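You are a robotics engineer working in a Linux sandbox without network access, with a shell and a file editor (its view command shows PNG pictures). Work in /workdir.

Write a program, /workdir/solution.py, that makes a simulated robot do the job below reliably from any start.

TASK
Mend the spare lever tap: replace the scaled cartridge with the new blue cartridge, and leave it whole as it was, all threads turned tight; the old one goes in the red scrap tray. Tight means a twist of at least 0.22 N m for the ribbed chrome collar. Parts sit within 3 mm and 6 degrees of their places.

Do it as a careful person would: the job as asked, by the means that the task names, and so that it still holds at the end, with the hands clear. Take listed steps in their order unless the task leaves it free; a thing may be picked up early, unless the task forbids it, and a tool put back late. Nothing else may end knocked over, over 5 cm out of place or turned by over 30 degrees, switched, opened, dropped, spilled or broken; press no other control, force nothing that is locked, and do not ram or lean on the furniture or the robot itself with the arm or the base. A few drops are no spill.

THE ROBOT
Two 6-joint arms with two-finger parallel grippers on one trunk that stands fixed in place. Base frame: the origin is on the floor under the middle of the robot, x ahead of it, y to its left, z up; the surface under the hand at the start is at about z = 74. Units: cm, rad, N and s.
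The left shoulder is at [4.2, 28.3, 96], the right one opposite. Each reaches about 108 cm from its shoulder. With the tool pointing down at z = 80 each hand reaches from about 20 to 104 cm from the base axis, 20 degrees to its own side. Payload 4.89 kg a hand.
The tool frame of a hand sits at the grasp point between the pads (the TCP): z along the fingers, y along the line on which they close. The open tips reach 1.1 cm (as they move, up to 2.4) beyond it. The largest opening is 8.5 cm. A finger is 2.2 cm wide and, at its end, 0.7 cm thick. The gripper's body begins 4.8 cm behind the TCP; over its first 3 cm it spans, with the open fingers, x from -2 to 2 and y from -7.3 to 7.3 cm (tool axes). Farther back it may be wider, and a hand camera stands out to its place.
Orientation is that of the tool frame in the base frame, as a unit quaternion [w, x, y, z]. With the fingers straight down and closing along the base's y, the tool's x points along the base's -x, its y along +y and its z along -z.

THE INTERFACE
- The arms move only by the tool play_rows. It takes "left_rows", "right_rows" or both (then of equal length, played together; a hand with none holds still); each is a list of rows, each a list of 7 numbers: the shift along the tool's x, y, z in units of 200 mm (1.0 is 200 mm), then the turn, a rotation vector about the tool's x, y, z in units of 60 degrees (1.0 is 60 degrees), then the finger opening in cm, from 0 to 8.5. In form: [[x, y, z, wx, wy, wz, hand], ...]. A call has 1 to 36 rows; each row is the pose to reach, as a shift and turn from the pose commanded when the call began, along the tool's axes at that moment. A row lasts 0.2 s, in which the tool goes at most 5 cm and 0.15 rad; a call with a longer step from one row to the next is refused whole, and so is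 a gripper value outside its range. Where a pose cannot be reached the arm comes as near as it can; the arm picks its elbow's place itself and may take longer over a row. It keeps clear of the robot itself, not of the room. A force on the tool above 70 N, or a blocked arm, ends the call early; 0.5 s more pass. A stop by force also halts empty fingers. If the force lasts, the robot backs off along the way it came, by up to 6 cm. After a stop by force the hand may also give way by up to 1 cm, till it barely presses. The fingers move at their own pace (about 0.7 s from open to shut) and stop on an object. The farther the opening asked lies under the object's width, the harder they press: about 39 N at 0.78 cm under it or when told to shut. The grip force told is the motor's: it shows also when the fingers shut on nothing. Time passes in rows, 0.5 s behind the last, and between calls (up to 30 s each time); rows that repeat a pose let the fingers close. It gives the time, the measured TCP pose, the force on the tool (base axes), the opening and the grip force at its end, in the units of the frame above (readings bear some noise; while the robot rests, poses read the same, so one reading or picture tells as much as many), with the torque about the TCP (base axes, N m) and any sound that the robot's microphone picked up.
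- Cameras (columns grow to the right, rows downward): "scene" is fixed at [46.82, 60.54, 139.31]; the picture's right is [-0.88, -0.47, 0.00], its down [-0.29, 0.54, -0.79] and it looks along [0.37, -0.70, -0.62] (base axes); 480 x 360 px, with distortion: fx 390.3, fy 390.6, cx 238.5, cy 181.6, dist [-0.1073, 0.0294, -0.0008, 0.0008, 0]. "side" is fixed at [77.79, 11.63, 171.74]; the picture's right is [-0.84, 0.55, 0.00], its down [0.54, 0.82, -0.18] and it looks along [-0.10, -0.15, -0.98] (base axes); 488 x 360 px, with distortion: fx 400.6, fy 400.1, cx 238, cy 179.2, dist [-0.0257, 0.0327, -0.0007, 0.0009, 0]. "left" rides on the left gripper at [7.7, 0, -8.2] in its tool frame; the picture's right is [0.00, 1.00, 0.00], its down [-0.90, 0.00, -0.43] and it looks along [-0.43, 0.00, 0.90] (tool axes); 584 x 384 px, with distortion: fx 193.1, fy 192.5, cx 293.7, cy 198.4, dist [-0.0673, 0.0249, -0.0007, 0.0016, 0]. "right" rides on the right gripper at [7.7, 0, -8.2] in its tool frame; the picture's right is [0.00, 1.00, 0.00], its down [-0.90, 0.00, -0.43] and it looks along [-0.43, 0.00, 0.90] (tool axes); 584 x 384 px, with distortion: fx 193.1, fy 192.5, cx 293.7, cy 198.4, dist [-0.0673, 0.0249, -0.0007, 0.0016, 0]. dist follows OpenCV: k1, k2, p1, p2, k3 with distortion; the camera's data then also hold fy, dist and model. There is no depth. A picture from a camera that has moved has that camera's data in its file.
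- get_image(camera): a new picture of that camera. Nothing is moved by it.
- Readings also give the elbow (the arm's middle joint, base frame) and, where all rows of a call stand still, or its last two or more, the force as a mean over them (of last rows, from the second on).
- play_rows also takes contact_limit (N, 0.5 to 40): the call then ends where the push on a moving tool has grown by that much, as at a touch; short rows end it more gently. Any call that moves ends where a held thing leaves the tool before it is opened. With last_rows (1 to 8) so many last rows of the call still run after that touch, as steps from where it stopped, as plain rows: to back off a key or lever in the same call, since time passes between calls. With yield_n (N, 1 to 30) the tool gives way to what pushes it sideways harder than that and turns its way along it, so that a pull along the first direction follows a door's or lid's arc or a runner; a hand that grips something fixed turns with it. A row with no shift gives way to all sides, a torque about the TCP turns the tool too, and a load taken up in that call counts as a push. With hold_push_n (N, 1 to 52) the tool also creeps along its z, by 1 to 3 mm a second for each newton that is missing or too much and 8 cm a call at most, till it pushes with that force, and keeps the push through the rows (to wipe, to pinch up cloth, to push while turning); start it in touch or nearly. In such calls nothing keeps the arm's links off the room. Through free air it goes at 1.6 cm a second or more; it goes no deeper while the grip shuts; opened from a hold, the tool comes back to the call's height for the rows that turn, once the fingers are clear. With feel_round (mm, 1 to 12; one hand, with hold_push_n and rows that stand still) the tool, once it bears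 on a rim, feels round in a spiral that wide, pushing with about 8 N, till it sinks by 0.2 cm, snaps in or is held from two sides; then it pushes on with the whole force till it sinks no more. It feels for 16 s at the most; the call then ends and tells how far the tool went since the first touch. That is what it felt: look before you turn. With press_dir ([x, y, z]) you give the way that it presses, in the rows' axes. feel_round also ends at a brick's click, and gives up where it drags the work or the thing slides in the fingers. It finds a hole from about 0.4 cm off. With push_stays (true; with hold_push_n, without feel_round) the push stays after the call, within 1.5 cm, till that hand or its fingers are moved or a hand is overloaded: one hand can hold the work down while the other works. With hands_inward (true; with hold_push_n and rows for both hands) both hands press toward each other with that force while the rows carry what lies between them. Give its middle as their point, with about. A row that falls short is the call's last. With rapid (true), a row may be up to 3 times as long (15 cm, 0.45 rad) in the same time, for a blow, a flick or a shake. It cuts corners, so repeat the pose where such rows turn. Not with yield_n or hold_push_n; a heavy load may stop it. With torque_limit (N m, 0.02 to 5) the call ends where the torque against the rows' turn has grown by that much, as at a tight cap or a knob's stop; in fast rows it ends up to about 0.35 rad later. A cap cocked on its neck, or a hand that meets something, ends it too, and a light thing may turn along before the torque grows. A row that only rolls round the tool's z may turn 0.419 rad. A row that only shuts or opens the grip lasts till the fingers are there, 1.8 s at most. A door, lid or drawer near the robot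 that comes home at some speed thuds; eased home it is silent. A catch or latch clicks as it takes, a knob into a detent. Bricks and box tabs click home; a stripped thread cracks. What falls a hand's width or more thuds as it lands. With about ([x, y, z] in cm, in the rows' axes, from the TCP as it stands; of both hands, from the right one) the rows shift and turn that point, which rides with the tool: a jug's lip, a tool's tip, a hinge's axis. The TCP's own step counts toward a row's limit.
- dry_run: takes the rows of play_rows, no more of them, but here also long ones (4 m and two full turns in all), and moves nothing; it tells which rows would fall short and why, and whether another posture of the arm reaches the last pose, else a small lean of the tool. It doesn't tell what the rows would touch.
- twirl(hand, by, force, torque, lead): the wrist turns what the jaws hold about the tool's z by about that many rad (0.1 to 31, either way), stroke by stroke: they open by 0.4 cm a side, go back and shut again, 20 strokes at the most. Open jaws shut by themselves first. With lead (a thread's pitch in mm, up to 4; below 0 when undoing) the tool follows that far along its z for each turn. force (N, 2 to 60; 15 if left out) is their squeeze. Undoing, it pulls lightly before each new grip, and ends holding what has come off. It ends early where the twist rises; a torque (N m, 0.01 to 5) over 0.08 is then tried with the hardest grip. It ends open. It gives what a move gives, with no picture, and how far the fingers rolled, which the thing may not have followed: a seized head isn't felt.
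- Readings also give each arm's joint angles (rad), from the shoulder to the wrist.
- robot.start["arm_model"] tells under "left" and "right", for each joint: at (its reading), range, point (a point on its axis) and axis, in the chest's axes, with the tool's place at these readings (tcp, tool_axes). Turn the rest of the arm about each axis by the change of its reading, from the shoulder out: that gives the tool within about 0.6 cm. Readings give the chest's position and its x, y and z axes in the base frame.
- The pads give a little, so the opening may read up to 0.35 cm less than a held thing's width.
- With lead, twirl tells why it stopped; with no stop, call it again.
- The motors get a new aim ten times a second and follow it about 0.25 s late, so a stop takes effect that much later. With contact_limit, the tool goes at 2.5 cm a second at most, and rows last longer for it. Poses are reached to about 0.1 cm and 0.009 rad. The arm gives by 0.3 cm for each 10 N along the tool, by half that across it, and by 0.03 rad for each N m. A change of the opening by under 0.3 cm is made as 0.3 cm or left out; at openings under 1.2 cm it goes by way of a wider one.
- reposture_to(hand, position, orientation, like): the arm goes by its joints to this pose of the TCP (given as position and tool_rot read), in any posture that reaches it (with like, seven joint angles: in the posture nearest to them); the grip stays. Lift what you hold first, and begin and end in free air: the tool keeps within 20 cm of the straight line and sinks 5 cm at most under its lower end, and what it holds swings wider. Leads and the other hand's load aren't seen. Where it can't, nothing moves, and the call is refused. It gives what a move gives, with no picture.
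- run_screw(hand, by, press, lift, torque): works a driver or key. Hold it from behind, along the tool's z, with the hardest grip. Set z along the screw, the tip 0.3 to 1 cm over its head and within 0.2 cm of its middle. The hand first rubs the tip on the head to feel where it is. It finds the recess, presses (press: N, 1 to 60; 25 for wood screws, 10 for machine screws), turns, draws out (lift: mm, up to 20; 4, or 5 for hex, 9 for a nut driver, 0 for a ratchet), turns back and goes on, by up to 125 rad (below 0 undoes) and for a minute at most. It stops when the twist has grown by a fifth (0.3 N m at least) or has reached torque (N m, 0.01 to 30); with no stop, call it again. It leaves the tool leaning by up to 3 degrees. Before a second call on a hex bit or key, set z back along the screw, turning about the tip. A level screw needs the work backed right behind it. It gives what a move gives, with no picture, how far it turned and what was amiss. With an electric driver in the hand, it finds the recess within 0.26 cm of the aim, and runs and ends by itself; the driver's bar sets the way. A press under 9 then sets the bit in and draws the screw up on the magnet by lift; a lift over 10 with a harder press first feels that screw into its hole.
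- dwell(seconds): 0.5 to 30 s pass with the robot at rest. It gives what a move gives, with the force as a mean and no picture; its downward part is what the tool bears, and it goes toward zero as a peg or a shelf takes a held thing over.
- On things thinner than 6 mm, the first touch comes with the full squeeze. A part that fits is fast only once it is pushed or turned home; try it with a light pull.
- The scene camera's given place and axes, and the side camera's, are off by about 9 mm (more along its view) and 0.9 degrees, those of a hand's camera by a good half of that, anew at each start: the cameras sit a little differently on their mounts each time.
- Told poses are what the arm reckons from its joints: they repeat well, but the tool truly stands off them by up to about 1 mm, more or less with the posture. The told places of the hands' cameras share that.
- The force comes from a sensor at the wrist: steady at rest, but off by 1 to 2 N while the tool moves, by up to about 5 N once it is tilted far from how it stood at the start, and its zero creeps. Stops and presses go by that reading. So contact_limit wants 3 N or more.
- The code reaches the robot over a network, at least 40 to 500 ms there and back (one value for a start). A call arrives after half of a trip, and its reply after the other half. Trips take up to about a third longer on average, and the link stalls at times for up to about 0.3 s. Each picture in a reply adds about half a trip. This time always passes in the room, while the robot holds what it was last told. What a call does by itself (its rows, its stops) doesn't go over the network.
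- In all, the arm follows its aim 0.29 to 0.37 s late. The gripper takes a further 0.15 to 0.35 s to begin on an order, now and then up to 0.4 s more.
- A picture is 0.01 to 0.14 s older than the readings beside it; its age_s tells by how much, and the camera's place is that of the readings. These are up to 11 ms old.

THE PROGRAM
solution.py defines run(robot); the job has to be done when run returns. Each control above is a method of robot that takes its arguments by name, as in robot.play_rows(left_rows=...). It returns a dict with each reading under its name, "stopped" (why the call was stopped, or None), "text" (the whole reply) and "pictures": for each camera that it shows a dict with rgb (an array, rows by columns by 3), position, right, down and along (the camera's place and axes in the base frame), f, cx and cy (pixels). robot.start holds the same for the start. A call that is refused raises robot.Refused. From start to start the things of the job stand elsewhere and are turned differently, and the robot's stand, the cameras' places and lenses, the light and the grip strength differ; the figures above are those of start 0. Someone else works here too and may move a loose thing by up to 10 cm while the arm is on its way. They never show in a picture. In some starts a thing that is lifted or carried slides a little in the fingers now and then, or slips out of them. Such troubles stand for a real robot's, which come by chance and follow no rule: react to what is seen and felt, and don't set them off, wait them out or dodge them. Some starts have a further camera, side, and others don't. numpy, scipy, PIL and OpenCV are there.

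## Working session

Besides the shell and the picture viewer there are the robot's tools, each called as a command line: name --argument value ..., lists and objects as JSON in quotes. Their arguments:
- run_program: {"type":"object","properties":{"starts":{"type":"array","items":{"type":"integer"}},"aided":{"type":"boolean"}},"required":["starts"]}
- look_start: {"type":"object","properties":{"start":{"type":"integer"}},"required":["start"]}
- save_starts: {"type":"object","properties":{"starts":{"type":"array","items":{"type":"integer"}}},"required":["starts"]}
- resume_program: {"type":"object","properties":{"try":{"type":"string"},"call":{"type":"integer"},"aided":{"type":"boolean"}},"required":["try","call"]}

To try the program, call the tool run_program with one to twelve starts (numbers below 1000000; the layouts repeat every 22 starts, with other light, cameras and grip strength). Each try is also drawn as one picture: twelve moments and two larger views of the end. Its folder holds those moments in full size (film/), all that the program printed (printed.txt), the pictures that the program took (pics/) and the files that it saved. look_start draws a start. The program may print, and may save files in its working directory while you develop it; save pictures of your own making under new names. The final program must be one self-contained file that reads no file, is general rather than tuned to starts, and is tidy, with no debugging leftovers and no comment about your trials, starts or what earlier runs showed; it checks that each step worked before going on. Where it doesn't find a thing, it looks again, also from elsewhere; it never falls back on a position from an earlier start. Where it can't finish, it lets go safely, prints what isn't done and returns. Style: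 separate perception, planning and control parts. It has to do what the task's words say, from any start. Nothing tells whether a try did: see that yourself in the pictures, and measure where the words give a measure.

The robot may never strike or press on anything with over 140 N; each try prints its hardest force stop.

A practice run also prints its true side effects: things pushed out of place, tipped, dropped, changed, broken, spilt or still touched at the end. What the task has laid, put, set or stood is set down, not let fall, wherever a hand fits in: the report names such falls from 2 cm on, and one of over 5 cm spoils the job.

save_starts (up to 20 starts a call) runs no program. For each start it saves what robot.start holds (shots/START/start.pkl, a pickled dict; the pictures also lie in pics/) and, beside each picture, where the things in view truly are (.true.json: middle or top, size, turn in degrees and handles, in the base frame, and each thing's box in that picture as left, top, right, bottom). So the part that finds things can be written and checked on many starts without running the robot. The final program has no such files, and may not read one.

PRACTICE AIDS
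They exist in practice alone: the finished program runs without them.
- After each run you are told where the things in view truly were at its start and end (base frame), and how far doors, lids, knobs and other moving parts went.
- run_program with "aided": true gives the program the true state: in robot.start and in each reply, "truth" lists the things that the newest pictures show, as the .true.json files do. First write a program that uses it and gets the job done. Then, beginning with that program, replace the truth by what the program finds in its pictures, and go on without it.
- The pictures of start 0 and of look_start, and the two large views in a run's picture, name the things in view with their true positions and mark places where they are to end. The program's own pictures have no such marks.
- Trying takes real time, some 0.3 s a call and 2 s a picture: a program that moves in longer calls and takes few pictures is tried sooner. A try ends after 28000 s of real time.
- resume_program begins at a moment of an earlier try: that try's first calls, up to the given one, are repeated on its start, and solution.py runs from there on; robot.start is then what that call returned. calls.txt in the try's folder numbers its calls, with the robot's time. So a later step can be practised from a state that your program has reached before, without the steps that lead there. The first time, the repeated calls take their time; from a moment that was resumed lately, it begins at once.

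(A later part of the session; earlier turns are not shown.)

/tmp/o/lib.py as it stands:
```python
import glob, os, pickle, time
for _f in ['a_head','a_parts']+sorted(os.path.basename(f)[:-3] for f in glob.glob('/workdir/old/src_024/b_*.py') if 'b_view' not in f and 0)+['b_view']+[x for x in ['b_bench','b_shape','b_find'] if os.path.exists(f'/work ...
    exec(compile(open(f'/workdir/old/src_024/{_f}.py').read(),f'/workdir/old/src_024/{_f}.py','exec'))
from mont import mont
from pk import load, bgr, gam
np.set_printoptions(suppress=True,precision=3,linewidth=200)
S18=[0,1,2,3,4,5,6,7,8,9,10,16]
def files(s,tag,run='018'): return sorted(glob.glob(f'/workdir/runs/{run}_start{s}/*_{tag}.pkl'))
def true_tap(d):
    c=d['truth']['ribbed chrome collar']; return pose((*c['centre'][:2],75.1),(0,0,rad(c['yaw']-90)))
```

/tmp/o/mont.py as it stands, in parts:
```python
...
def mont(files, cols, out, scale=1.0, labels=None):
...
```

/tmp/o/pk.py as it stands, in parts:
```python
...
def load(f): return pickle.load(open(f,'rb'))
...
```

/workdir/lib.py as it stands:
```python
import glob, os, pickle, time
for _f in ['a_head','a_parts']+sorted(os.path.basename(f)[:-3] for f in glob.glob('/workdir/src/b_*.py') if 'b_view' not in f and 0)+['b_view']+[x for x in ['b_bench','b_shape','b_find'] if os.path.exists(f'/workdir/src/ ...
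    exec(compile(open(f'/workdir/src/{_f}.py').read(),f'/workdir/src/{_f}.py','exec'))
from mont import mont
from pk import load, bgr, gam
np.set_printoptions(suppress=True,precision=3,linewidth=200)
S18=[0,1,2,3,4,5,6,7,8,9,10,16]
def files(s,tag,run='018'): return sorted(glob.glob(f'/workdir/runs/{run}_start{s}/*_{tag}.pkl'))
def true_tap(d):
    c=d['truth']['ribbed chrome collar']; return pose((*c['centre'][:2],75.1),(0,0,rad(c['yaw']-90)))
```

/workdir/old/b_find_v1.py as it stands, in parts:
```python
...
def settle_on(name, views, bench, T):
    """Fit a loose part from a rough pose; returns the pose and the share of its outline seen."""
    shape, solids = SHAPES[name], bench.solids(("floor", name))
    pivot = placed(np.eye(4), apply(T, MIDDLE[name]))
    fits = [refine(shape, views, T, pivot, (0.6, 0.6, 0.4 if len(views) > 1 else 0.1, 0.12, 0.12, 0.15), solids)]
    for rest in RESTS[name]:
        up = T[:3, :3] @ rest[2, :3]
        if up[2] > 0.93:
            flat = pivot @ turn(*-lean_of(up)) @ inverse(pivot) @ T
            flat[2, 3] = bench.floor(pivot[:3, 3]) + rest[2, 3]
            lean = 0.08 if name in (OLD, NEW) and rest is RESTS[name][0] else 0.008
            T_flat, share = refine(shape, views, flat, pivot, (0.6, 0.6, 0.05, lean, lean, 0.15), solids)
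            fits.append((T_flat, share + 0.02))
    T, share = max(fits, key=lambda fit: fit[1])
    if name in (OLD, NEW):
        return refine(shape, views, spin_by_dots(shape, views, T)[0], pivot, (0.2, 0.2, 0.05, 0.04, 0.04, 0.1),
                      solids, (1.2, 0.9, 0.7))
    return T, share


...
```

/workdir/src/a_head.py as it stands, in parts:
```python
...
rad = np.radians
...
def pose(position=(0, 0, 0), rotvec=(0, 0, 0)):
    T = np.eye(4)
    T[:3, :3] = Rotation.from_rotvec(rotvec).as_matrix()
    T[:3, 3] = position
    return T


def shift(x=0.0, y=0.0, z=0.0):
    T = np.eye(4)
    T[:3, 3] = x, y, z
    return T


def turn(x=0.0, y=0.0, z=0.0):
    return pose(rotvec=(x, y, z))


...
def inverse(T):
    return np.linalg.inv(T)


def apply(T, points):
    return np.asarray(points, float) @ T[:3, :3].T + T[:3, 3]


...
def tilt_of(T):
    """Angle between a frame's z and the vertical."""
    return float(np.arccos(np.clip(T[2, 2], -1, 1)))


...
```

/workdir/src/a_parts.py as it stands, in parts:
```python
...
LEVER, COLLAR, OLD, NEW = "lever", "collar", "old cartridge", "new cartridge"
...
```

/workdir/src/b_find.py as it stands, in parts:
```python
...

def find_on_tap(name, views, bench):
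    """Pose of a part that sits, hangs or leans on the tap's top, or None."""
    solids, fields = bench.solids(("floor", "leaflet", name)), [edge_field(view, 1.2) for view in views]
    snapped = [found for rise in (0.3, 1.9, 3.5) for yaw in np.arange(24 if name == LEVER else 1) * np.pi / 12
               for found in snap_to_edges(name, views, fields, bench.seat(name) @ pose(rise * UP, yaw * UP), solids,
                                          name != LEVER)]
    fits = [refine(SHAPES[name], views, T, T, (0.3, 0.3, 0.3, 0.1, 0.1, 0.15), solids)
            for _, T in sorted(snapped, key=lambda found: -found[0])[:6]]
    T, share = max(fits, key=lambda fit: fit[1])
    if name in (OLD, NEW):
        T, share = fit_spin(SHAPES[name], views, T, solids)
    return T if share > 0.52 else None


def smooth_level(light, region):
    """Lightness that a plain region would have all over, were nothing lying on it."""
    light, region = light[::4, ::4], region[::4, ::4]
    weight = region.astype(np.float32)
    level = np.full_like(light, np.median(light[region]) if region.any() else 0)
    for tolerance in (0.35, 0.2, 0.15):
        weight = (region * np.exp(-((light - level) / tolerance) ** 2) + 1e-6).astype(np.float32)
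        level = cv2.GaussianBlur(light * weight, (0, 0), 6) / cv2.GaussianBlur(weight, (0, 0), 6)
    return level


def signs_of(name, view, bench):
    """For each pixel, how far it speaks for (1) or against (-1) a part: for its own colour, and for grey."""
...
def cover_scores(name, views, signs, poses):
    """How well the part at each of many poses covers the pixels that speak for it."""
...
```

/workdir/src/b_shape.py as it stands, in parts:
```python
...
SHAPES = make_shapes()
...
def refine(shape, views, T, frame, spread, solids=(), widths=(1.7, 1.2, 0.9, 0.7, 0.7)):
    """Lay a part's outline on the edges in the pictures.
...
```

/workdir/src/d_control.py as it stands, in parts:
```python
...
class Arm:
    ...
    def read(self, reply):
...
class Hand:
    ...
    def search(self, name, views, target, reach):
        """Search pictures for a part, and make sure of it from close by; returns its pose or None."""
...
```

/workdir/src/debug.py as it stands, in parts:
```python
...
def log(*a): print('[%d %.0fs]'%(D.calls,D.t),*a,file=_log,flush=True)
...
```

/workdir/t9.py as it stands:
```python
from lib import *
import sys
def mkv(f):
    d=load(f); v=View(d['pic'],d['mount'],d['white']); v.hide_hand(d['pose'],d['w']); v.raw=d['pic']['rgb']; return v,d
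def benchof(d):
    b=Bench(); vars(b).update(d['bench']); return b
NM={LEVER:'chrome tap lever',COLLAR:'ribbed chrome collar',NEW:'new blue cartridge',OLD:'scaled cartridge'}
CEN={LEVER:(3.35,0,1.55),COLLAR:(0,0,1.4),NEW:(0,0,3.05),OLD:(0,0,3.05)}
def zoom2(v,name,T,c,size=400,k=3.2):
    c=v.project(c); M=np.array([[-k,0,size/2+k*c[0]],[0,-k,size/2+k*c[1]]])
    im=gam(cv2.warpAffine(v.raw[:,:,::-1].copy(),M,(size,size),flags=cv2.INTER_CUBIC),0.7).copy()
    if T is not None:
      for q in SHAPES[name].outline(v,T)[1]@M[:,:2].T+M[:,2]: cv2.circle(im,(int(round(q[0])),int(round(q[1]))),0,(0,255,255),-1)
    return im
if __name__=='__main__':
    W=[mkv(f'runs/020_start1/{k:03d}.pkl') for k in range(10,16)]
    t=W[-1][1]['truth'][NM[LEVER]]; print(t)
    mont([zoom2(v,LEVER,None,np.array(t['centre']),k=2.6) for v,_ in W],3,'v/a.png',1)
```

```bash
cd /workdir && for s in 39 40; do echo "=========== $s"; cut -c1-190 runs/025_start$s/log.txt | sed -n '/===== fit the new/,$p' | head -48; done; cat t12.py
```

```text
=========== 39
[93 194s] ===== fit the new cartridge
[93 194s] fitting_grasp new cartridge -> [ 83.13 -35.3   78.89] y-152.6 t172.1  
[96 202s] look 21
[96 202s] follow_part new cartridge -> ([ 83.34 -34.74  75.2 ] y-121.6 t7.7, 0.754) ERR [ 0.03 -0.09 -0.07] tilt 8 yaw -121.0 
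[103 214s] touch 6 -> False | at [ 83.14 -35.21  78.89] w5.70 F[-0.4 -0.2 -0.1] 
[105 217s] grip new cartridge -> None | at [ 83.14 -35.19  78.9 ] w3.48 F[-0.1  0.   0.8] 
[105 217s] take new cartridge -> None | at [ 83.14 -35.19  78.9 ] w3.48 F[-0.1  0.   0.8] 
[106 219s] touch 14 -> False | at [ 83.12 -35.19  80.14] w3.48 F[-0.3 -0.4 -1.2] 
[107 219s] look 22
[107 219s] find_held new cartridge -> ([ 83.32 -34.73  76.46] y-121.7 t7.6, 0.718) ERR [ 0.02 -0.08 -0.11] tilt 8 yaw -121.0 
[108 221s] INJECT new cartridge [ 83.13 -35.19  80.63]
[112 228s] !!!!! Dropped test drop ['fit_new', 'start_new', 'hold_over_tap', 'go', 'glide'] [ 82.83 -34.39  80.82]
[114 230s] look 23
[114 230s] find_held new cartridge -> ([ 83.54 -34.32  75.6 ] y-128.4 t10.8, 0.408) ERR [-0.63 -0.27  0.09] tilt 6 yaw -124.0 
[114 230s] ===== fit the new cartridge
[117 236s] look 24
[117 236s] find_held new cartridge -> ([ 76.45 -14.08  85.21] y-106.3 t0.9, 0.447) ERR [-0.58 -0.51  0.46] tilt 14 yaw -105.0 
[117 236s] follow_tap -> [ 76.58 -14.13  75.1 ] y179.9 t0.0  
[123 247s] touch 4 -> True | at [ 76.92 -13.97  88.41] w3.18 F[-0.1 -0.3 -1.5] 
[123 247s] held_over_seat new cartridge -> 2.000 | at [ 76.92 -13.97  88.41] w3.18 F[-0.1 -0.3 -1.5] 
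[123 247s] held_over_seat new cartridge -> 2.000 | at [ 76.92 -13.97  88.41] w3.18 F[-0.1 -0.3 -1.5] 
[124 248s] !!!!! Trouble the new cartridge did not go on straight ['fit_new', 'start_new'] [ 76.96 -13.85  90.05]
[126 250s] look 25
[126 250s] find_held new cartridge -> ([ 76.53 -14.03  85.01] y-106.1 t0.2, 0.422) ERR [-0.57 -0.54  0.46] tilt 15 yaw -105.0 
[126 250s] ===== fit the new cartridge
[128 252s] look 26
[128 252s] find_held new cartridge -> ([ 76.66 -13.95  85.03] y-105.9 t0.4, 0.440) ERR [-0.54 -0.47  0.48] tilt 15 yaw -105.0 
[128 252s] follow_tap -> [ 76.59 -14.11  75.1 ] y179.8 t0.0  
[132 260s] touch 4 -> True | at [ 76.94 -13.96  88.44] w3.18 F[ 0.1 -0.2  1.4] 
[132 260s] held_over_seat new cartridge -> 2.026 | at [ 76.94 -13.96  88.44] w3.18 F[ 0.1 -0.2  1.4] 
[132 260s] held_over_seat new cartridge -> 2.026 | at [ 76.94 -13.96  88.44] w3.18 F[ 0.1 -0.2  1.4] 
[133 261s] !!!!! Trouble the new cartridge did not go on straight ['fit_new', 'start_new'] [ 77.06 -13.97  90.03]
[135 263s] look 27
[135 263s] find_held new cartridge -> ([ 76.63 -14.15  84.99] y-105.5 t0.2, 0.425) ERR [-0.57 -0.56  0.44] tilt 15 yaw -105.0 
[135 263s] ===== fit the new cartridge
[137 265s] look 28
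[137 265s] find_held new cartridge -> ([ 76.64 -14.02  84.95] y-105.3 t0.3, 0.432) ERR [-0.56 -0.54  0.5 ] tilt 15 yaw -105.0 
[137 265s] follow_tap -> [ 76.57 -14.1   75.1 ] y179.8 t0.0  
[143 275s] touch 4 -> True | at [ 76.96 -13.85  89.18] w3.11 F[-0.3 -1.3  0. ] 
[143 275s] held_over_seat new cartridge -> 2.759 | at [ 76.96 -13.85  89.18] w3.11 F[-0.3 -1.3  0. ] 
[143 275s] held_over_seat new cartridge -> 2.759 | at [ 76.96 -13.85  89.18] w3.11 F[-0.3 -1.3  0. ] 
[144 276s] !!!!! Trouble the new cartridge did not go on straight ['fit_new', 'start_new'] [ 76.95 -13.81  89.98]
[146 278s] look 29
[146 278s] find_held new cartridge -> ([ 76.43 -13.94  84.95] y-105.1 t0.3, 0.370) ERR [-0.56 -0.45  0.6 ] tilt 15 yaw -106.0 
[146 278s] ===== fit the new cartridge
[148 280s] look 30
[148 280s] find_held new cartridge -> ([ 76.6  -14.    85.02] y-105.1 t0.4, 0.421) ERR [-0.58 -0.4   0.57] tilt 15 yaw -106.0 
[148 280s] follow_tap -> [ 76.59 -14.12  75.1 ] y179.8 t0.0  
=========== 40
[100 197s] ===== fit the new cartridge
[100 197s] fitting_grasp new cartridge -> [ 79.58 -23.59  78.83] y-53.0 t172.2  
[104 206s] look 21
[104 206s] follow_part new cartridge -> ([ 79.98 -23.67  75.23] y158.4 t7.5, 0.715) ERR [ 0.02  0.09 -0.05] tilt 8 yaw -203.0 
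[109 214s] touch 6 -> False | at [ 79.5  -23.48  78.92] w5.71 F[ 0.1 -0.4 -0.1] 
[111 217s] grip new cartridge -> None | at [ 79.5  -23.49  78.95] w3.46 F[0.  0.6 0.2] 
[111 217s] take new cartridge -> None | at [ 79.5  -23.49  78.95] w3.46 F[0.  0.6 0.2] 
[112 219s] touch 14 -> False | at [ 79.51 -23.5   80.11] w3.46 F[-0.2  0.  -0.7] 
[113 219s] look 22
[113 219s] find_held new cartridge -> ([ 79.98 -23.62  76.44] y157.2 t6.9, 0.698) ERR [ 0.06  0.17 -0.04] tilt 8 yaw -202.0 
[114 221s] INJECT new cartridge [ 79.11 -21.65  81.1 ]
[118 228s] !!!!! Dropped test drop ['fit_new', 'start_new', 'hold_over_tap', 'go', 'glide'] [ 78.8  -19.92  81.91]
[120 230s] look 23
[120 230s] find_held new cartridge -> ([ 79.44 -19.93  78.23] y160.1 t8.2, 0.319) ERR [-0.18  0.5   2.75] tilt 21 yaw -205.0 
[120 230s] ===== fit the new cartridge
[122 235s] !!!!! Trouble the right hand met something on its way to [76.4 -9.  88.7] ['fit_new', 'start_new', 'hold_over_tap', 'go', 'glide', 'glide'] [ 76.92 -11.35  89.12]
[127 246s] touch 3.500 -> True | at [ 68.74 -29.78  82.59] w1.29 F[-0.2 -0.4  1.2] 
[129 250s] let_go new cartridge -> None | at [ 68.53 -29.67  87.1 ] w3.53 F[ 0.1 -0.6  0. ] 
[132 254s] look 24
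[134 257s] look 25
[136 264s] look 26
[136 264s] find_loose new cartridge -> ([ 70.02 -29.7   75.26] y148.0 t8.2, 0.686) ERR [-0.06  0.12 -0.02] tilt 8 yaw -213.0 1.0s
[138 272s] look 27
[140 278s] look 28
[142 283s] look 29
[142 283s] find_loose new cartridge -> ([ 70.01 -29.69  75.28] y145.8 t7.7, 0.714) ERR [-0.04  0.14  0.01] tilt 8 yaw -213.0 1.9s
[142 283s] ===== fit the new cartridge
[142 283s] fitting_grasp new cartridge -> [ 69.59 -29.42  78.95] y-107.6 t172.3  
[145 290s] look 30
[145 290s] follow_part new cartridge -> ([ 69.97 -29.65  75.3 ] y146.1 t7.4, 0.754) ERR [-0.06  0.16  0.03] tilt 8 yaw -213.0 
[149 297s] touch 6 -> False | at [ 69.45 -29.36  78.97] w5.71 F[-0.3  0.3  0.7] 
[151 301s] grip new cartridge -> None | at [ 69.46 -29.37  79.02] w3.46 F[-0.3  0.4  0.3] 
[151 301s] take new cartridge -> None | at [ 69.46 -29.37  79.02] w3.46 F[-0.3  0.4  0.3] 
[152 303s] touch 14 -> False | at [ 69.44 -29.38  80.2 ] w3.46 F[-0.2  0.3 -1.1] 
[153 303s] look 31
[153 303s] find_held new cartridge -> ([ 69.85 -29.53  76.46] y146.5 t7.3, 0.675) ERR [ 0.02  0.08 -0.01] tilt 7 yaw -213.0 
[156 309s] look 32
[156 309s] find_held new cartridge -> ([76.5  -8.95 84.93] y125.8 t0.3, 0.685) ERR [ 0.02  0.16 -0.02] tilt 0 yaw -234.0 
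[156 309s] follow_tap -> None  
[158 314s] look 33
[160 320s] look 34
[162 327s] look 35
[164 331s] look 36
[164 331s] find_tap -> [77.34 -6.46 75.1 ] y-166.7 t0.0  
[164 331s] !!!!! Trouble the tap was not where it had been ['fit_new', 'start_new', 'hold_over_tap', 'watch_tap'] [76.58 -8.97 99.14]
[166 333s] look 37
[166 333s] find_held new cartridge -> ([76.48 -8.94 95.37] y-131.2 t0.1, 0.679) ERR [-0.11  0.07  0.02] tilt 0 yaw -131.0 
[166 333s] ===== fit the new cartridge
from t9 import *
import sys
fs=[f'runs/{sys.argv[1]}/{int(k):03d}.pkl' for k in sys.argv[2:]]
for f in fs:
    d=load(f); print(f[-7:],d['pose'][:3,3],d['w'],{k[:9]:(t.get('centre'),t.get('tilt')) for k,t in d['truth'].items() if k in NM.values()})
mont([gam(bgr(f)) for f in fs],2,'v/a.png',1,[f[-7:] for f in fs])
```

```bash
cd /workdir && grep -n "look\|find_on_tap" runs/025_start37/log.txt | sed -n '14,22p'; grep -n -B4 "find_loose collar -> (\[ 95.61" runs/025_start45/log.txt; cat t9.py; python t12.py 025_start37 16 17 18 19
```

```text
45:[74 147s] look 14
46:[76 151s] look 15
47:[78 158s] look 16
48:[78 158s] find_on_tap collar -> None  1.1s
49:[80 162s] look 17
50:[82 165s] look 18
51:[84 170s] look 19
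53:[86 179s] look 20
54:[88 183s] look 21
167-[245 567s] find_loose collar -> ([ 95.   -11.79  74.  ] y-15.1 t0.0, 0.328) ERR [-1.   -0.09 -1.2 ] tilt 128 yaw 4.0 4.0s
168-[247 578s] look 68
169-[249 582s] look 69
170-[251 590s] look 70
171:[251 590s] find_loose collar -> ([ 95.61 -12.15  75.55] y-13.4 t26.6, 0.392) ERR [-0.98 -0.25  0.2 ] tilt 128 yaw 4.0 4.3s
from lib import *
import sys
def mkv(f):
    d=load(f); v=View(d['pic'],d['mount'],d['white']); v.hide_hand(d['pose'],d['w']); v.raw=d['pic']['rgb']; return v,d
def benchof(d):
    b=Bench(); vars(b).update(d['bench']); return b
NM={LEVER:'chrome tap lever',COLLAR:'ribbed chrome collar',NEW:'new blue cartridge',OLD:'scaled cartridge'}
CEN={LEVER:(3.35,0,1.55),COLLAR:(0,0,1.4),NEW:(0,0,3.05),OLD:(0,0,3.05)}
def zoom2(v,name,T,c,size=400,k=3.2):
    c=v.project(c); M=np.array([[-k,0,size/2+k*c[0]],[0,-k,size/2+k*c[1]]])
    im=gam(cv2.warpAffine(v.raw[:,:,::-1].copy(),M,(size,size),flags=cv2.INTER_CUBIC),0.7).copy()
    if T is not None:
      for q in SHAPES[name].outline(v,T)[1]@M[:,:2].T+M[:,2]: cv2.circle(im,(int(round(q[0])),int(round(q[1]))),0,(0,255,255),-1)
    return im
if __name__=='__main__':
    W=[mkv(f'runs/020_start1/{k:03d}.pkl') for k in range(10,16)]
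    t=W[-1][1]['truth'][NM[LEVER]]; print(t)
    mont([zoom2(v,LEVER,None,np.array(t['centre']),k=2.6) for v,_ in W],3,'v/a.png',1)
016.pkl [86.53 -9.04 95.02] 8.52 {'new blue ': ([92.1, -20.5, 78.3], 8), 'ribbed ch': ([86.5, -9.0, 84.6], 0), 'chrome ta': ([79.5, -34.4, 76.6], 0), 'scaled ca': ([86.5, -9.0, 84.4], 0)}
017.pkl [ 79.32 -11.62  95.68] 8.52 {'new blue ': ([92.1, -20.5, 78.3], 8), 'ribbed ch': ([86.5, -9.0, 84.6], 0), 'chrome ta': ([79.5, -34.4, 76.6], 0), 'scaled ca': ([86.5, -9.0, 84.4], 0)}
018.pkl [ 72.28 -13.22  96.47] 8.52 {'new blue ': ([92.1, -20.5, 78.3], 8), 'ribbed ch': ([86.5, -9.0, 84.6], 0), 'chrome ta': ([79.5, -34.4, 76.6], 0), 'scaled ca': ([86.5, -9.0, 84.4], 0)}
019.pkl [ 86.62 -10.    97.06] 8.52 {'new blue ': ([92.1, -20.5, 78.3], 8), 'ribbed ch': ([86.5, -9.0, 84.6], 0), 'chrome ta': ([79.5, -34.4, 76.6], 0), 'scaled ca': ([86.5, -9.0, 84.4], 0)}
```

View /workdir/v/a.png

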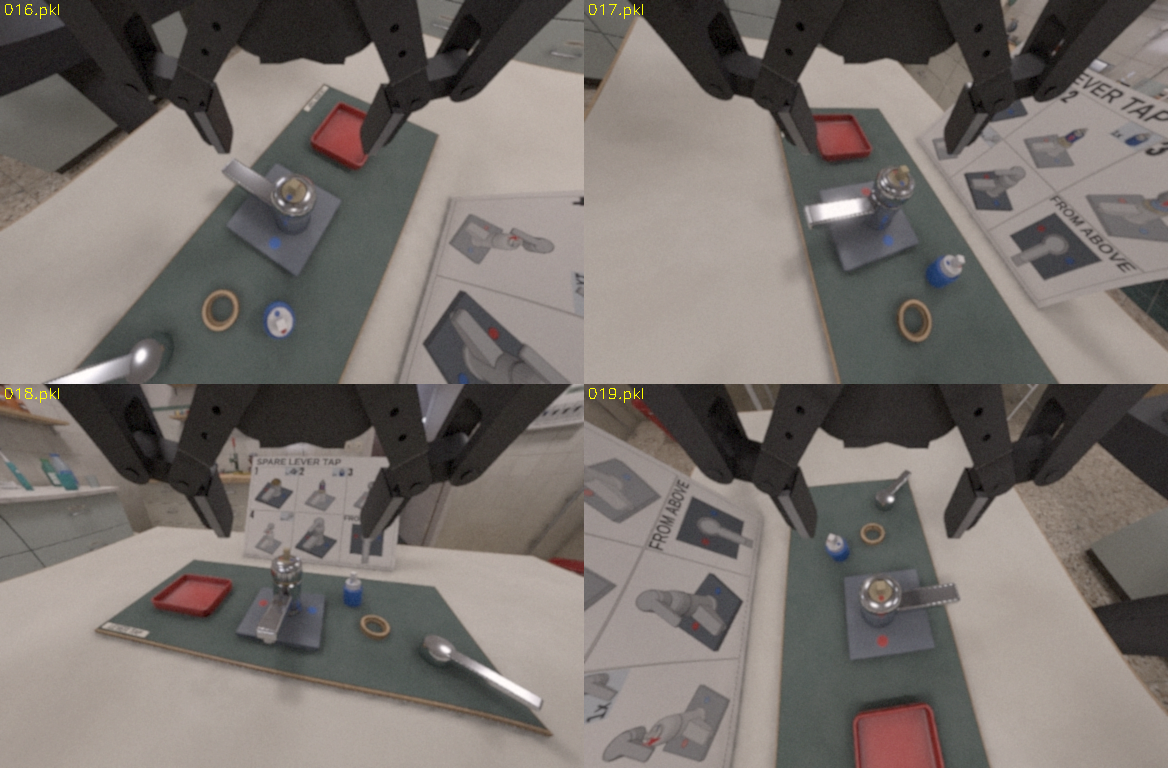

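```bash
cd /workdir && export OMP_NUM_THREADS=1 && cat > t16.py <<'P'
from t9 import *
import re
src=open('src/b_find.py').read()
if 'return T if share > 0.52 else None' in src:
    exec(src[src.index('def find_on_tap'):src.index('def smooth_level')].replace('return T if share > 0.52 else None','return T, share'))
for f in sorted(glob.glob('runs/02[1-9]_start*/log.txt')):
    L=open(f).read().split('\n'); n=0
    for i,l in enumerate(L):
        m=re.search(r'find_on_tap (lever|collar|old cartridge|new cartridge)',l)
        if not m: continue
        n+=1
        if n>2: break
        name=m.group(1); ks=[int(x.split()[-1]) for x in L[max(0,i-4):i] if re.search(r'\] look \d+',x)][-3:]
        W=[mkv(os.path.dirname(f)+'/%03d.pkl'%k) for k in ks]; b=benchof(W[-1][1]); t=W[-1][1]['truth'].get(NM[name])
        T,share=find_on_tap(name,[w[0] for w in W],b)
        tr=apply(inverse(b.tap),t['centre'])
        print(f[5:-8],ks,name,'share %.2f'%share,'est',apply(inverse(b.tap)@T,CEN[name]).round(1),'t%.0f'%np.degrees(tilt_of(T)),'truth',tr.round(1),t['tilt'],'ON' if tr[2]>7 and np.hypot(*tr[:2])<4.5 else '',flush=True)
P
python t16.py; python - <<'P'
import glob,re,numpy as np
rows={}
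for f in sorted(glob.glob('/workdir/runs/02[1-9]_start*/log.txt')):
    for l in open(f):
        m=re.search(r'find_held (lever|collar|old cartridge|new cartridge) -> .*, ([\d.]+)\) ERR \[(.*?)\]',l)
        if m: rows.setdefault(m.group(1),[]).append((float(m.group(2)),np.linalg.norm(np.array(m.group(3).split(),float)),f[14:-8]))
for k,v in rows.items():
    a=np.array([x[:2] for x in v]); good=a[:,1]<0.45
    print(k,len(a),'good',good.sum(),np.percentile(a[good,0],[0,1,5,25,50]).round(2),'bad',sorted((round(x[0],2),round(x[1],1),x[2]) for x in v if x[1]>=0.45))
P
```

```text
022_start13 [47, 48, 49] lever share 0.61 est [ 3.4  0.  12.6] t1 truth [ 3.3  0.  12.6] 0 ON
022_start14 [19, 20, 21] old cartridge share 0.36 est [-0.   0.   8.7] t3 truth [ -1.9 -11.8   3. ] 60 
022_start19 [9, 10, 11] lever share 0.67 est [ 3.4  0.  12.6] t7 truth [ 3.3  0.  12.6] 7 ON
022_start19 [28, 29, 30] new cartridge share 0.37 est [-0.2 -0.   9.1] t20 truth [-2.1 10.   1.8] 108 
023_start27 [10, 11, 12] lever share 0.30 est [ 4.5 -0.5 12.3] t6 truth [-7.5 -4.2  1.5] 0 
023_start28 [10, 11, 12] lever share 0.17 est [-0.9 -2.7 12.1] t2 truth [7.4 9.8 1.5] 0 
023_start29 [23, 24, 25] new cartridge share 0.37 est [-0.1  0.1  8.6] t2 truth [ 2.2 10.2  1.8] 90 
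025_start23 [18, 19, 20] old cartridge share 0.63 est [ 0.8 -0.8 10.7] t29 truth [ 0.8 -0.9 10.7] 29 ON
025_start37 [14, 15, 16] collar share 0.41 est [ 0.1 -0.1  9.4] t5 truth [-0.  -0.1  9.5] 0 ON
025_start37 [47, 48, 49] collar share 0.40 est [ 0.1 -0.1  9.5] t5 truth [-0.  -0.1  9.5] 0 ON
025_start45 [29, 30, 31] collar share 0.33 est [ 0.4 -0.4  8.8] t14 truth [-19.4   2.7   1.5] 128 
025_start45 [59, 60, 61] collar share 0.32 est [ 0.2 -0.4  8.5] t14 truth [-19.4   2.7   1.5] 128 
lever 261 good 250 [0.43 0.47 0.55 0.63 0.67] bad [(0.29, np.float64(1.5), '023_start28'), (0.31, np.float64(0.7), '023_start28'), (0.41, np.float64(2.2), '025_start38'), (0.44, np.float64(0.7), '023_start25'), (0.44, np.float64(2.0), '025_start38'), (0.5, np.float64(1.3), '023_start25'), (0.6, np.float64(1.6), '023_start25'), (0.6, np.float64(3.5), '023_start23'), (0.63, np.float64(1.4), '023_start23'), (0.65, np.float64(1.3), '023_start23'), (0.72, np.float64(2.2), '023_start25')]
collar 174 good 171 [0.45 0.46 0.5  0.59 0.63] bad [(0.54, np.float64(0.5), '022_start4'), (0.54, np.float64(0.7), '025_start34'), (0.56, np.float64(0.5), '025_start40')]
old cartridge 142 good 139 [0.48 0.53 0.57 0.63 0.67] bad [(0.48, np.float64(2.4), '023_start28'), (0.58, np.float64(1.0), '023_start28'), (0.69, np.float64(0.5), '022_start14')]
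new cartridge 121 good 105 [0.59 0.6  0.62 0.67 0.71] bad [(0.32, np.float64(2.8), '025_start40'), (0.37, np.float64(0.9), '025_start39'), (0.4, np.float64(0.9), '025_start39'), (0.4, np.float64(0.9), '025_start39'), (0.41, np.float64(0.7), '025_start39'), (0.41, np.float64(0.9), '025_start39'), (0.41, np.float64(0.9), '025_start39'), (0.41, np.float64(0.9), '025_start39'), (0.42, np.float64(0.9), '025_start39'), (0.42, np.float64(0.9), '025_start39'), (0.42, np.float64(0.9), '025_start39'), (0.42, np.float64(0.9), '025_start39'), (0.42, np.float64(0.9), '025_start39'), (0.43, np.float64(0.9), '025_start39'), (0.44, np.float64(0.9), '025_start39'), (0.45, np.float64(0.9), '025_start39')]
```

```bash
cd /workdir && export OMP_NUM_THREADS=1 && python t12.py 025_start45 68 69 70 66
```

```text
068.pkl [ 91.65 -12.48  84.88] 8.52 {'new blue ': ([76.5, -9.0, 84.5], 1), 'ribbed ch': ([96.0, -11.7, 76.6], 128), 'chrome ta': ([69.7, -34.4, 76.6], 0), 'scaled ca': ([75.9, 10.0, 78.7], 7)}
069.pkl [ 91.65 -12.49  84.84] 8.52 {'new blue ': ([76.5, -9.0, 84.5], 1), 'ribbed ch': ([96.0, -11.7, 76.6], 128), 'chrome ta': ([69.7, -34.4, 76.6], 0), 'scaled ca': ([75.9, 10.0, 78.7], 7)}
070.pkl [ 91.64 -12.49  84.84] 8.52 {'new blue ': ([76.5, -9.0, 84.5], 1), 'ribbed ch': ([96.0, -11.7, 76.6], 128), 'chrome ta': ([69.7, -34.4, 76.6], 0), 'scaled ca': ([75.9, 10.0, 78.7], 7)}
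066.pkl [ 66.12 -25.67  93.33] 8.52 {'new blue ': ([76.5, -9.0, 84.5], 1), 'ribbed ch': ([96.0, -11.7, 76.6], 128), 'chrome ta': ([69.7, -34.4, 76.6], 0), 'scaled ca': ([75.9, 10.0, 78.7], 7)}
```

View /workdir/v/a.png

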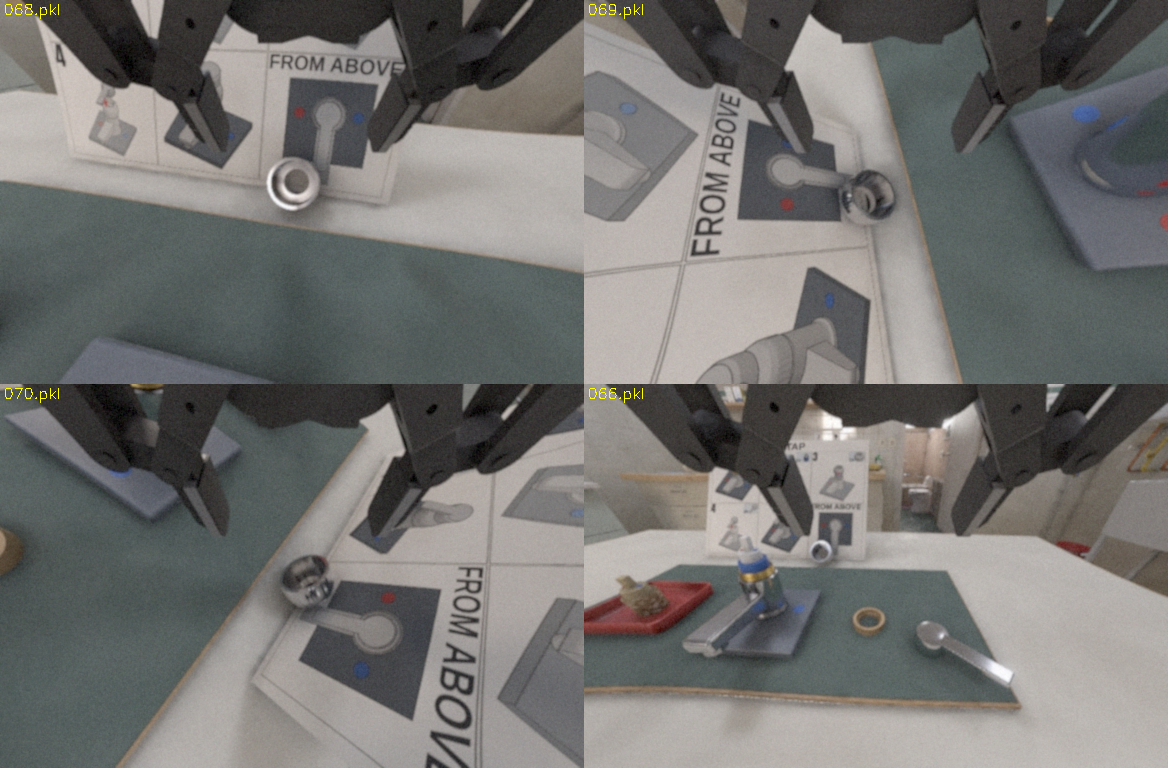

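```bash
cd /workdir && export OMP_NUM_THREADS=1 && cat > t17.py <<'P'
from t9 import *
import re,json
# jaw width drift while a part is held
dr={}
for f in sorted(glob.glob('runs/02[2-5]_start*/log.txt')):
    w0=None
    for l in open(f):
        m=re.search(r'\] take (lever|collar|old cartridge|new cartridge) .* w([\d.]+)',l)
        if m: name,w0=m.group(1),float(m.group(2))
        if 'INJECT' in l or 'let_go' in l or 'Dropped' in l or 'swing' in l: w0=None
        m=re.search(r'\] look (\d+)',l)
        if m and w0:
            d=load(os.path.dirname(f)+'/%03d.pkl'%int(m.group(1)))
            if d['load']: dr.setdefault(name,[]).append((round(d['w']-w0,2),f[5:-8],int(m.group(1))))
for k,v in dr.items(): v.sort(); print(k,len(v),v[:6],v[-3:])
for n in (COLLAR,LEVER,NEW):
  s=[float(m.group(1)) for f in glob.glob('runs/02[2-5]_start*/log.txt') for m in re.finditer(r'fit_seated %s -> .*, ([\d.]+)\) ERR'%n,open(f).read())]
  print(n,'seated',len(s),np.sort(s)[:8],np.median(s))
  s=[float(m.group(1)) for f in glob.glob('runs/02[2-5]_start*/log.txt') for m in re.finditer(r'follow_part %s -> .*, ([\d.]+)\) ERR'%n,open(f).read())]
  print(n,'follow',len(s),np.sort(s)[:14],np.median(s))
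for s in range(22):
    tr={t['name']:t for f in glob.glob(f'shots/{s}/pics/*.true.json') for t in (lambda j: j if isinstance(j,list) else j.get('things',j))(json.load(open(f)))}
    c=tr['ribbed chrome collar']; tap=pose((*c['centre'][:2],75.1),(0,0,rad(c['yaw']-90))); l=tr.get('lever tap leaflet')
    if l: print(s,apply(inverse(tap@shift(-2)),l['centre']).round(1),l['yaw']-c['yaw'],l['size'],end=' | ')
P
python t17.py
```

```text
lever 163 [(-0.05, '023_start23', 30), (-0.04, '023_start23', 18), (0.0, '022_start13', 9), (0.0, '022_start13', 10), (0.0, '022_start13', 35), (0.0, '022_start13', 43)] [(0.04, '022_start19', 65), (0.04, '022_start19', 66), (0.04, '022_start19', 67)]
collar 138 [(-0.11, '022_start19', 18), (-0.1, '022_start16', 14), (-0.05, '022_start4', 31), (-0.05, '022_start4', 32), (-0.02, '023_start25', 29), (0.0, '022_start13', 13)] [(0.0, '025_start45', 13), (0.0, '025_start45', 14), (0.0, '025_start45', 28)]
old cartridge 202 [(-0.09, '022_start14', 44), (-0.09, '022_start14', 45), (-0.09, '022_start14', 82), (-0.09, '022_start14', 83), (-0.09, '022_start21', 57), (-0.09, '022_start21', 58)] [(0.0, '025_start45', 17), (0.0, '025_start45', 18), (0.0, '025_start45', 19)]
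new cartridge 87 [(0.0, '022_start13', 24), (0.0, '022_start13', 25), (0.0, '022_start15', 23), (0.0, '022_start15', 31), (0.0, '022_start15', 32), (0.0, '022_start15', 35)] [(0.0, '025_start44', 35), (0.0, '025_start45', 22), (0.0, '025_start45', 23)]
collar seated 30 [0.406 0.416 0.442 0.443 0.446 0.455 0.46  0.479] 0.5
collar follow 71 [0.058 0.512 0.539 0.558 0.568 0.573 0.574 0.576 0.587 0.593 0.594 0.595 0.607 0.617] 0.7
lever seated 104 [0.448 0.469 0.49  0.502 0.51  0.523 0.53  0.534] 0.667
lever follow 99 [0.026 0.144 0.182 0.369 0.394 0.429 0.446 0.466 0.469 0.472 0.475 0.48  0.496 0.502] 0.609
new cartridge seated 63 [0.641 0.67  0.672 0.686 0.695 0.696 0.703 0.706] 0.771
new cartridge follow 52 [0.64  0.642 0.655 0.662 0.665 0.667 0.675 0.695 0.715 0.718 0.722 0.728 0.734 0.738] 0.763
16 [-27.7   3.2  12.2] 2.0 [42.0, 19.3, 26.5] | 
```

```bash
cd /workdir && export OMP_NUM_THREADS=1 && cat > t18.py <<'P'
from t9 import *
W=[mkv(f'runs/025_start45/{k:03d}.pkl') for k in (68,69,70)]; V=[w[0] for w in W]; b=benchof(W[-1][1]); b.parts.pop(COLLAR,None)
solids=b.solids(('floor','leaflet')); res=[]
for yaw in rad(np.arange(-40,41,10)):
    T=pose((96,-11.7,76.6),(0,0,yaw))@turn(y=rad(128))@shift(z=-1.4)
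    U,s=refine(SHAPES[COLLAR],V,T,T@shift(z=1.4),(0.3,0.3,0.3,0.1,0.1,0.1),solids); res.append((s,U)); print('%.0f %.2f'%(np.degrees(yaw),s),apply(U,CEN[COLLAR]),np.degrees(tilt_of(U)))
s,U=max(res,key=lambda r:r[0])
signs=[signs_of(COLLAR,v,b) for v in V]; print('cover',cover_scores(COLLAR,V,signs,U[None]))
mont([zoom2(v,COLLAR,U,np.array([96,-11.7,76.6]),k=4) for v in V],3,'v/a.png',1)
P
python t18.py
```

```text
-40 0.31 [ 96.028 -11.761  76.381] 131.4103670771827
-30 0.31 [ 96.013 -11.568  76.622] 125.32849757278358
-20 0.50 [ 95.948 -11.727  76.65 ] 127.3993384400964
-10 0.49 [ 95.948 -11.725  76.653] 127.62837855554031
0 0.49 [ 95.948 -11.72   76.646] 127.94659146867963
10 0.49 [ 95.95  -11.719  76.643] 128.0350933707545
20 0.34 [ 96.043 -11.847  76.528] 126.5284953581105
30 0.32 [ 96.06  -11.823  76.513] 127.83451566421728
40 0.28 [ 95.955 -11.55   76.645] 128.5230738688835
cover [0.079]
```

View /workdir/v/a.png

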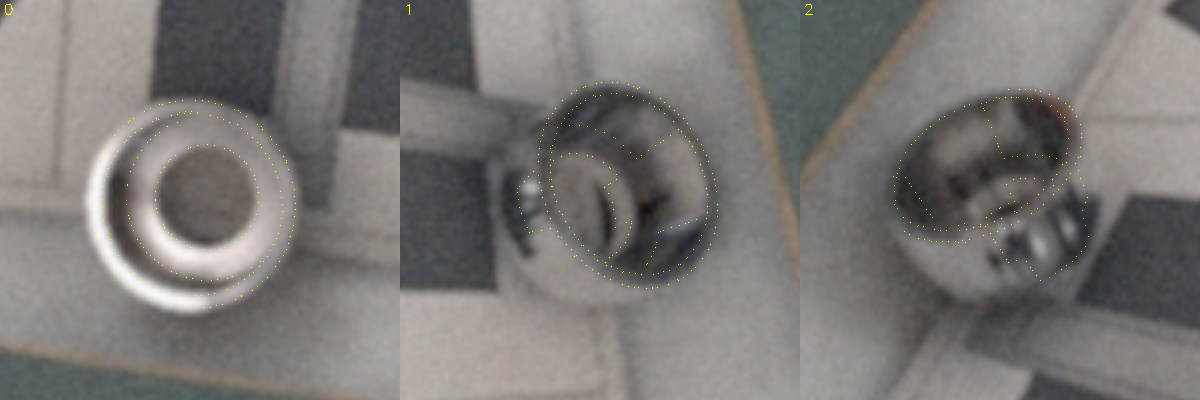

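```bash
cd /workdir && grep -h -E "follow_part .*, 0\.([0-3]|4[0-7])" runs/02[1-5]_start*/log.txt | cut -c1-170; echo; grep -c "" /dev/null; grep -H -E "!!!!!" runs/02[3-5]_start*/log.txt | sed 's/\[[0-9]* [0-9]*s\] //; s/\[.*//' | sed 's/runs.//; s/.log.txt:!!!!!//' | awk '{s=$1; $1=""; c[$0]++} END{for(k in c) print c[k],k}' | sort -rn
```

```text
[205 426s] follow_part lever -> ([ 84.71 -17.07  75.06] y-148.9 t1.0, 0.223) ERR [ 4.63  2.89 -0.05] tilt 0 yaw -150.0 
[155 310s] follow_part collar -> ([ 93.1  -17.38  75.17] y-172.1 t0.8, 0.088) ERR [1.22 4.31 0.07] tilt 0 yaw -185.0 
[337 696s] follow_part lever -> ([ 87.89 -31.59  75.16] y125.7 t0.1, 0.028) ERR [-9.17 -1.27  0.1 ] tilt 0 yaw -241.0 
[75 169s] follow_part collar -> ([ 92.53 -21.91  77.  ] y-130.1 t0.2, 0.421) ERR [-0.67 -0.92  1.9 ] tilt 0 yaw -144.0 
[79 187s] follow_part collar -> ([ 92.78 -22.05  77.  ] y-129.4 t0.6, 0.432) ERR [-0.43 -1.04  1.9 ] tilt 0 yaw -144.0 
[129 277s] follow_part old cartridge -> ([ 87.77 -36.01  76.39] y-11.5 t59.3, 0.339) ERR [ 0.03 -0.09  1.04] tilt 90 yaw -91.0 
[169 378s] follow_part old cartridge -> ([ 88.04 -32.49  78.35] y34.6 t116.1, 0.333) ERR [-0.11  0.18  0.11] tilt 90 yaw -260.0 
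[50 131s] follow_part lever -> ([ 85.1  -23.79  75.14] y162.8 t0.3, 0.144) ERR [ 0.99 10.4   0.07] tilt 0 yaw -169.0 
[231 572s] follow_part old cartridge -> ([ 70.87 -10.72  76.49] y-66.0 t64.4, 0.449) ERR [ 0.02 -0.61  0.91] tilt 90 yaw -207.0 
[234 581s] follow_part old cartridge -> ([ 70.06 -10.42  76.54] y53.9 t66.0, 0.439) ERR [-0.62  0.25  0.88] tilt 90 yaw -207.0 
[269 580s] follow_part lever -> ([ 79.34 -13.16  75.1 ] y-88.3 t0.0, 0.182) ERR [-0.97  0.09  0.06] tilt 0 yaw -60.0 
[52 154s] follow_part lever -> ([ 80.94 -16.57  75.18] y123.8 t0.1, 0.466) ERR [-0.02  0.12  0.13] tilt 0 yaw -236.0 
[69 185s] follow_part lever -> ([ 79.98 -29.16  75.1 ] y22.8 t0.2, 0.394) ERR [ 0.17 -0.06  0.05] tilt 0 yaw 23.0 
[441 1018s] follow_part lever -> ([ 84.24 -19.84  76.66] y107.1 t61.9, 0.369) ERR [-0.45 -0.16 -0.29] tilt 48 yaw -262.0 
[458 1085s] follow_part lever -> ([ 84.26 -19.82  76.62] y107.6 t57.9, 0.446) ERR [-0.47 -0.14 -0.22] tilt 48 yaw -262.0 
[476 1116s] follow_part lever -> ([ 80.39 -28.83  75.1 ] y96.4 t0.5, 0.429) ERR [-0.09 -0.01  0.08] tilt 0 yaw -265.0 
[493 1178s] follow_part lever -> ([ 81.23 -27.64  75.15] y84.6 t0.2, 0.026) ERR [-4.86  3.69  0.11] tilt 0 yaw -266.0 
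[177 357s] follow_part collar -> ([ 87.52 -20.8   75.11] y-170.2 t0.3, 0.058) ERR [6.42 2.9  0.01] tilt 0 yaw -189.0 
[202 417s] follow_part lever -> ([66.2  24.12 75.12] y15.1 t0.2, 0.472) ERR [0.23 0.09 0.08] tilt 0 yaw 15.0 
[252 567s] follow_part lever -> ([72.37 29.86 77.14] y16.9 t89.8, 0.475) ERR [0.04 0.18 0.04] tilt 90 yaw -68.0 
[270 598s] follow_part lever -> ([72.12 30.46 75.12] y23.5 t0.1, 0.469) ERR [0.29 0.1  0.07] tilt 0 yaw 23.0 

0
22  Dropped test drop
12  NameError name 'arm' is not defined
7  Trouble the new cartridge did not go on straight
5  Trouble the lever was not where it had been
3  Dropped the lever slipped out of the jaws
2  Trouble the fingers met something on their way in
1  Trouble the tap was not where it had been
1  Trouble the right hand met something on its way to
1  Trouble the collar was not where it had been
1  Trouble the collar lies where it cannot be gripped
1  Trouble the collar did not come free
1  Dropped the collar slipped out of the jaws
```

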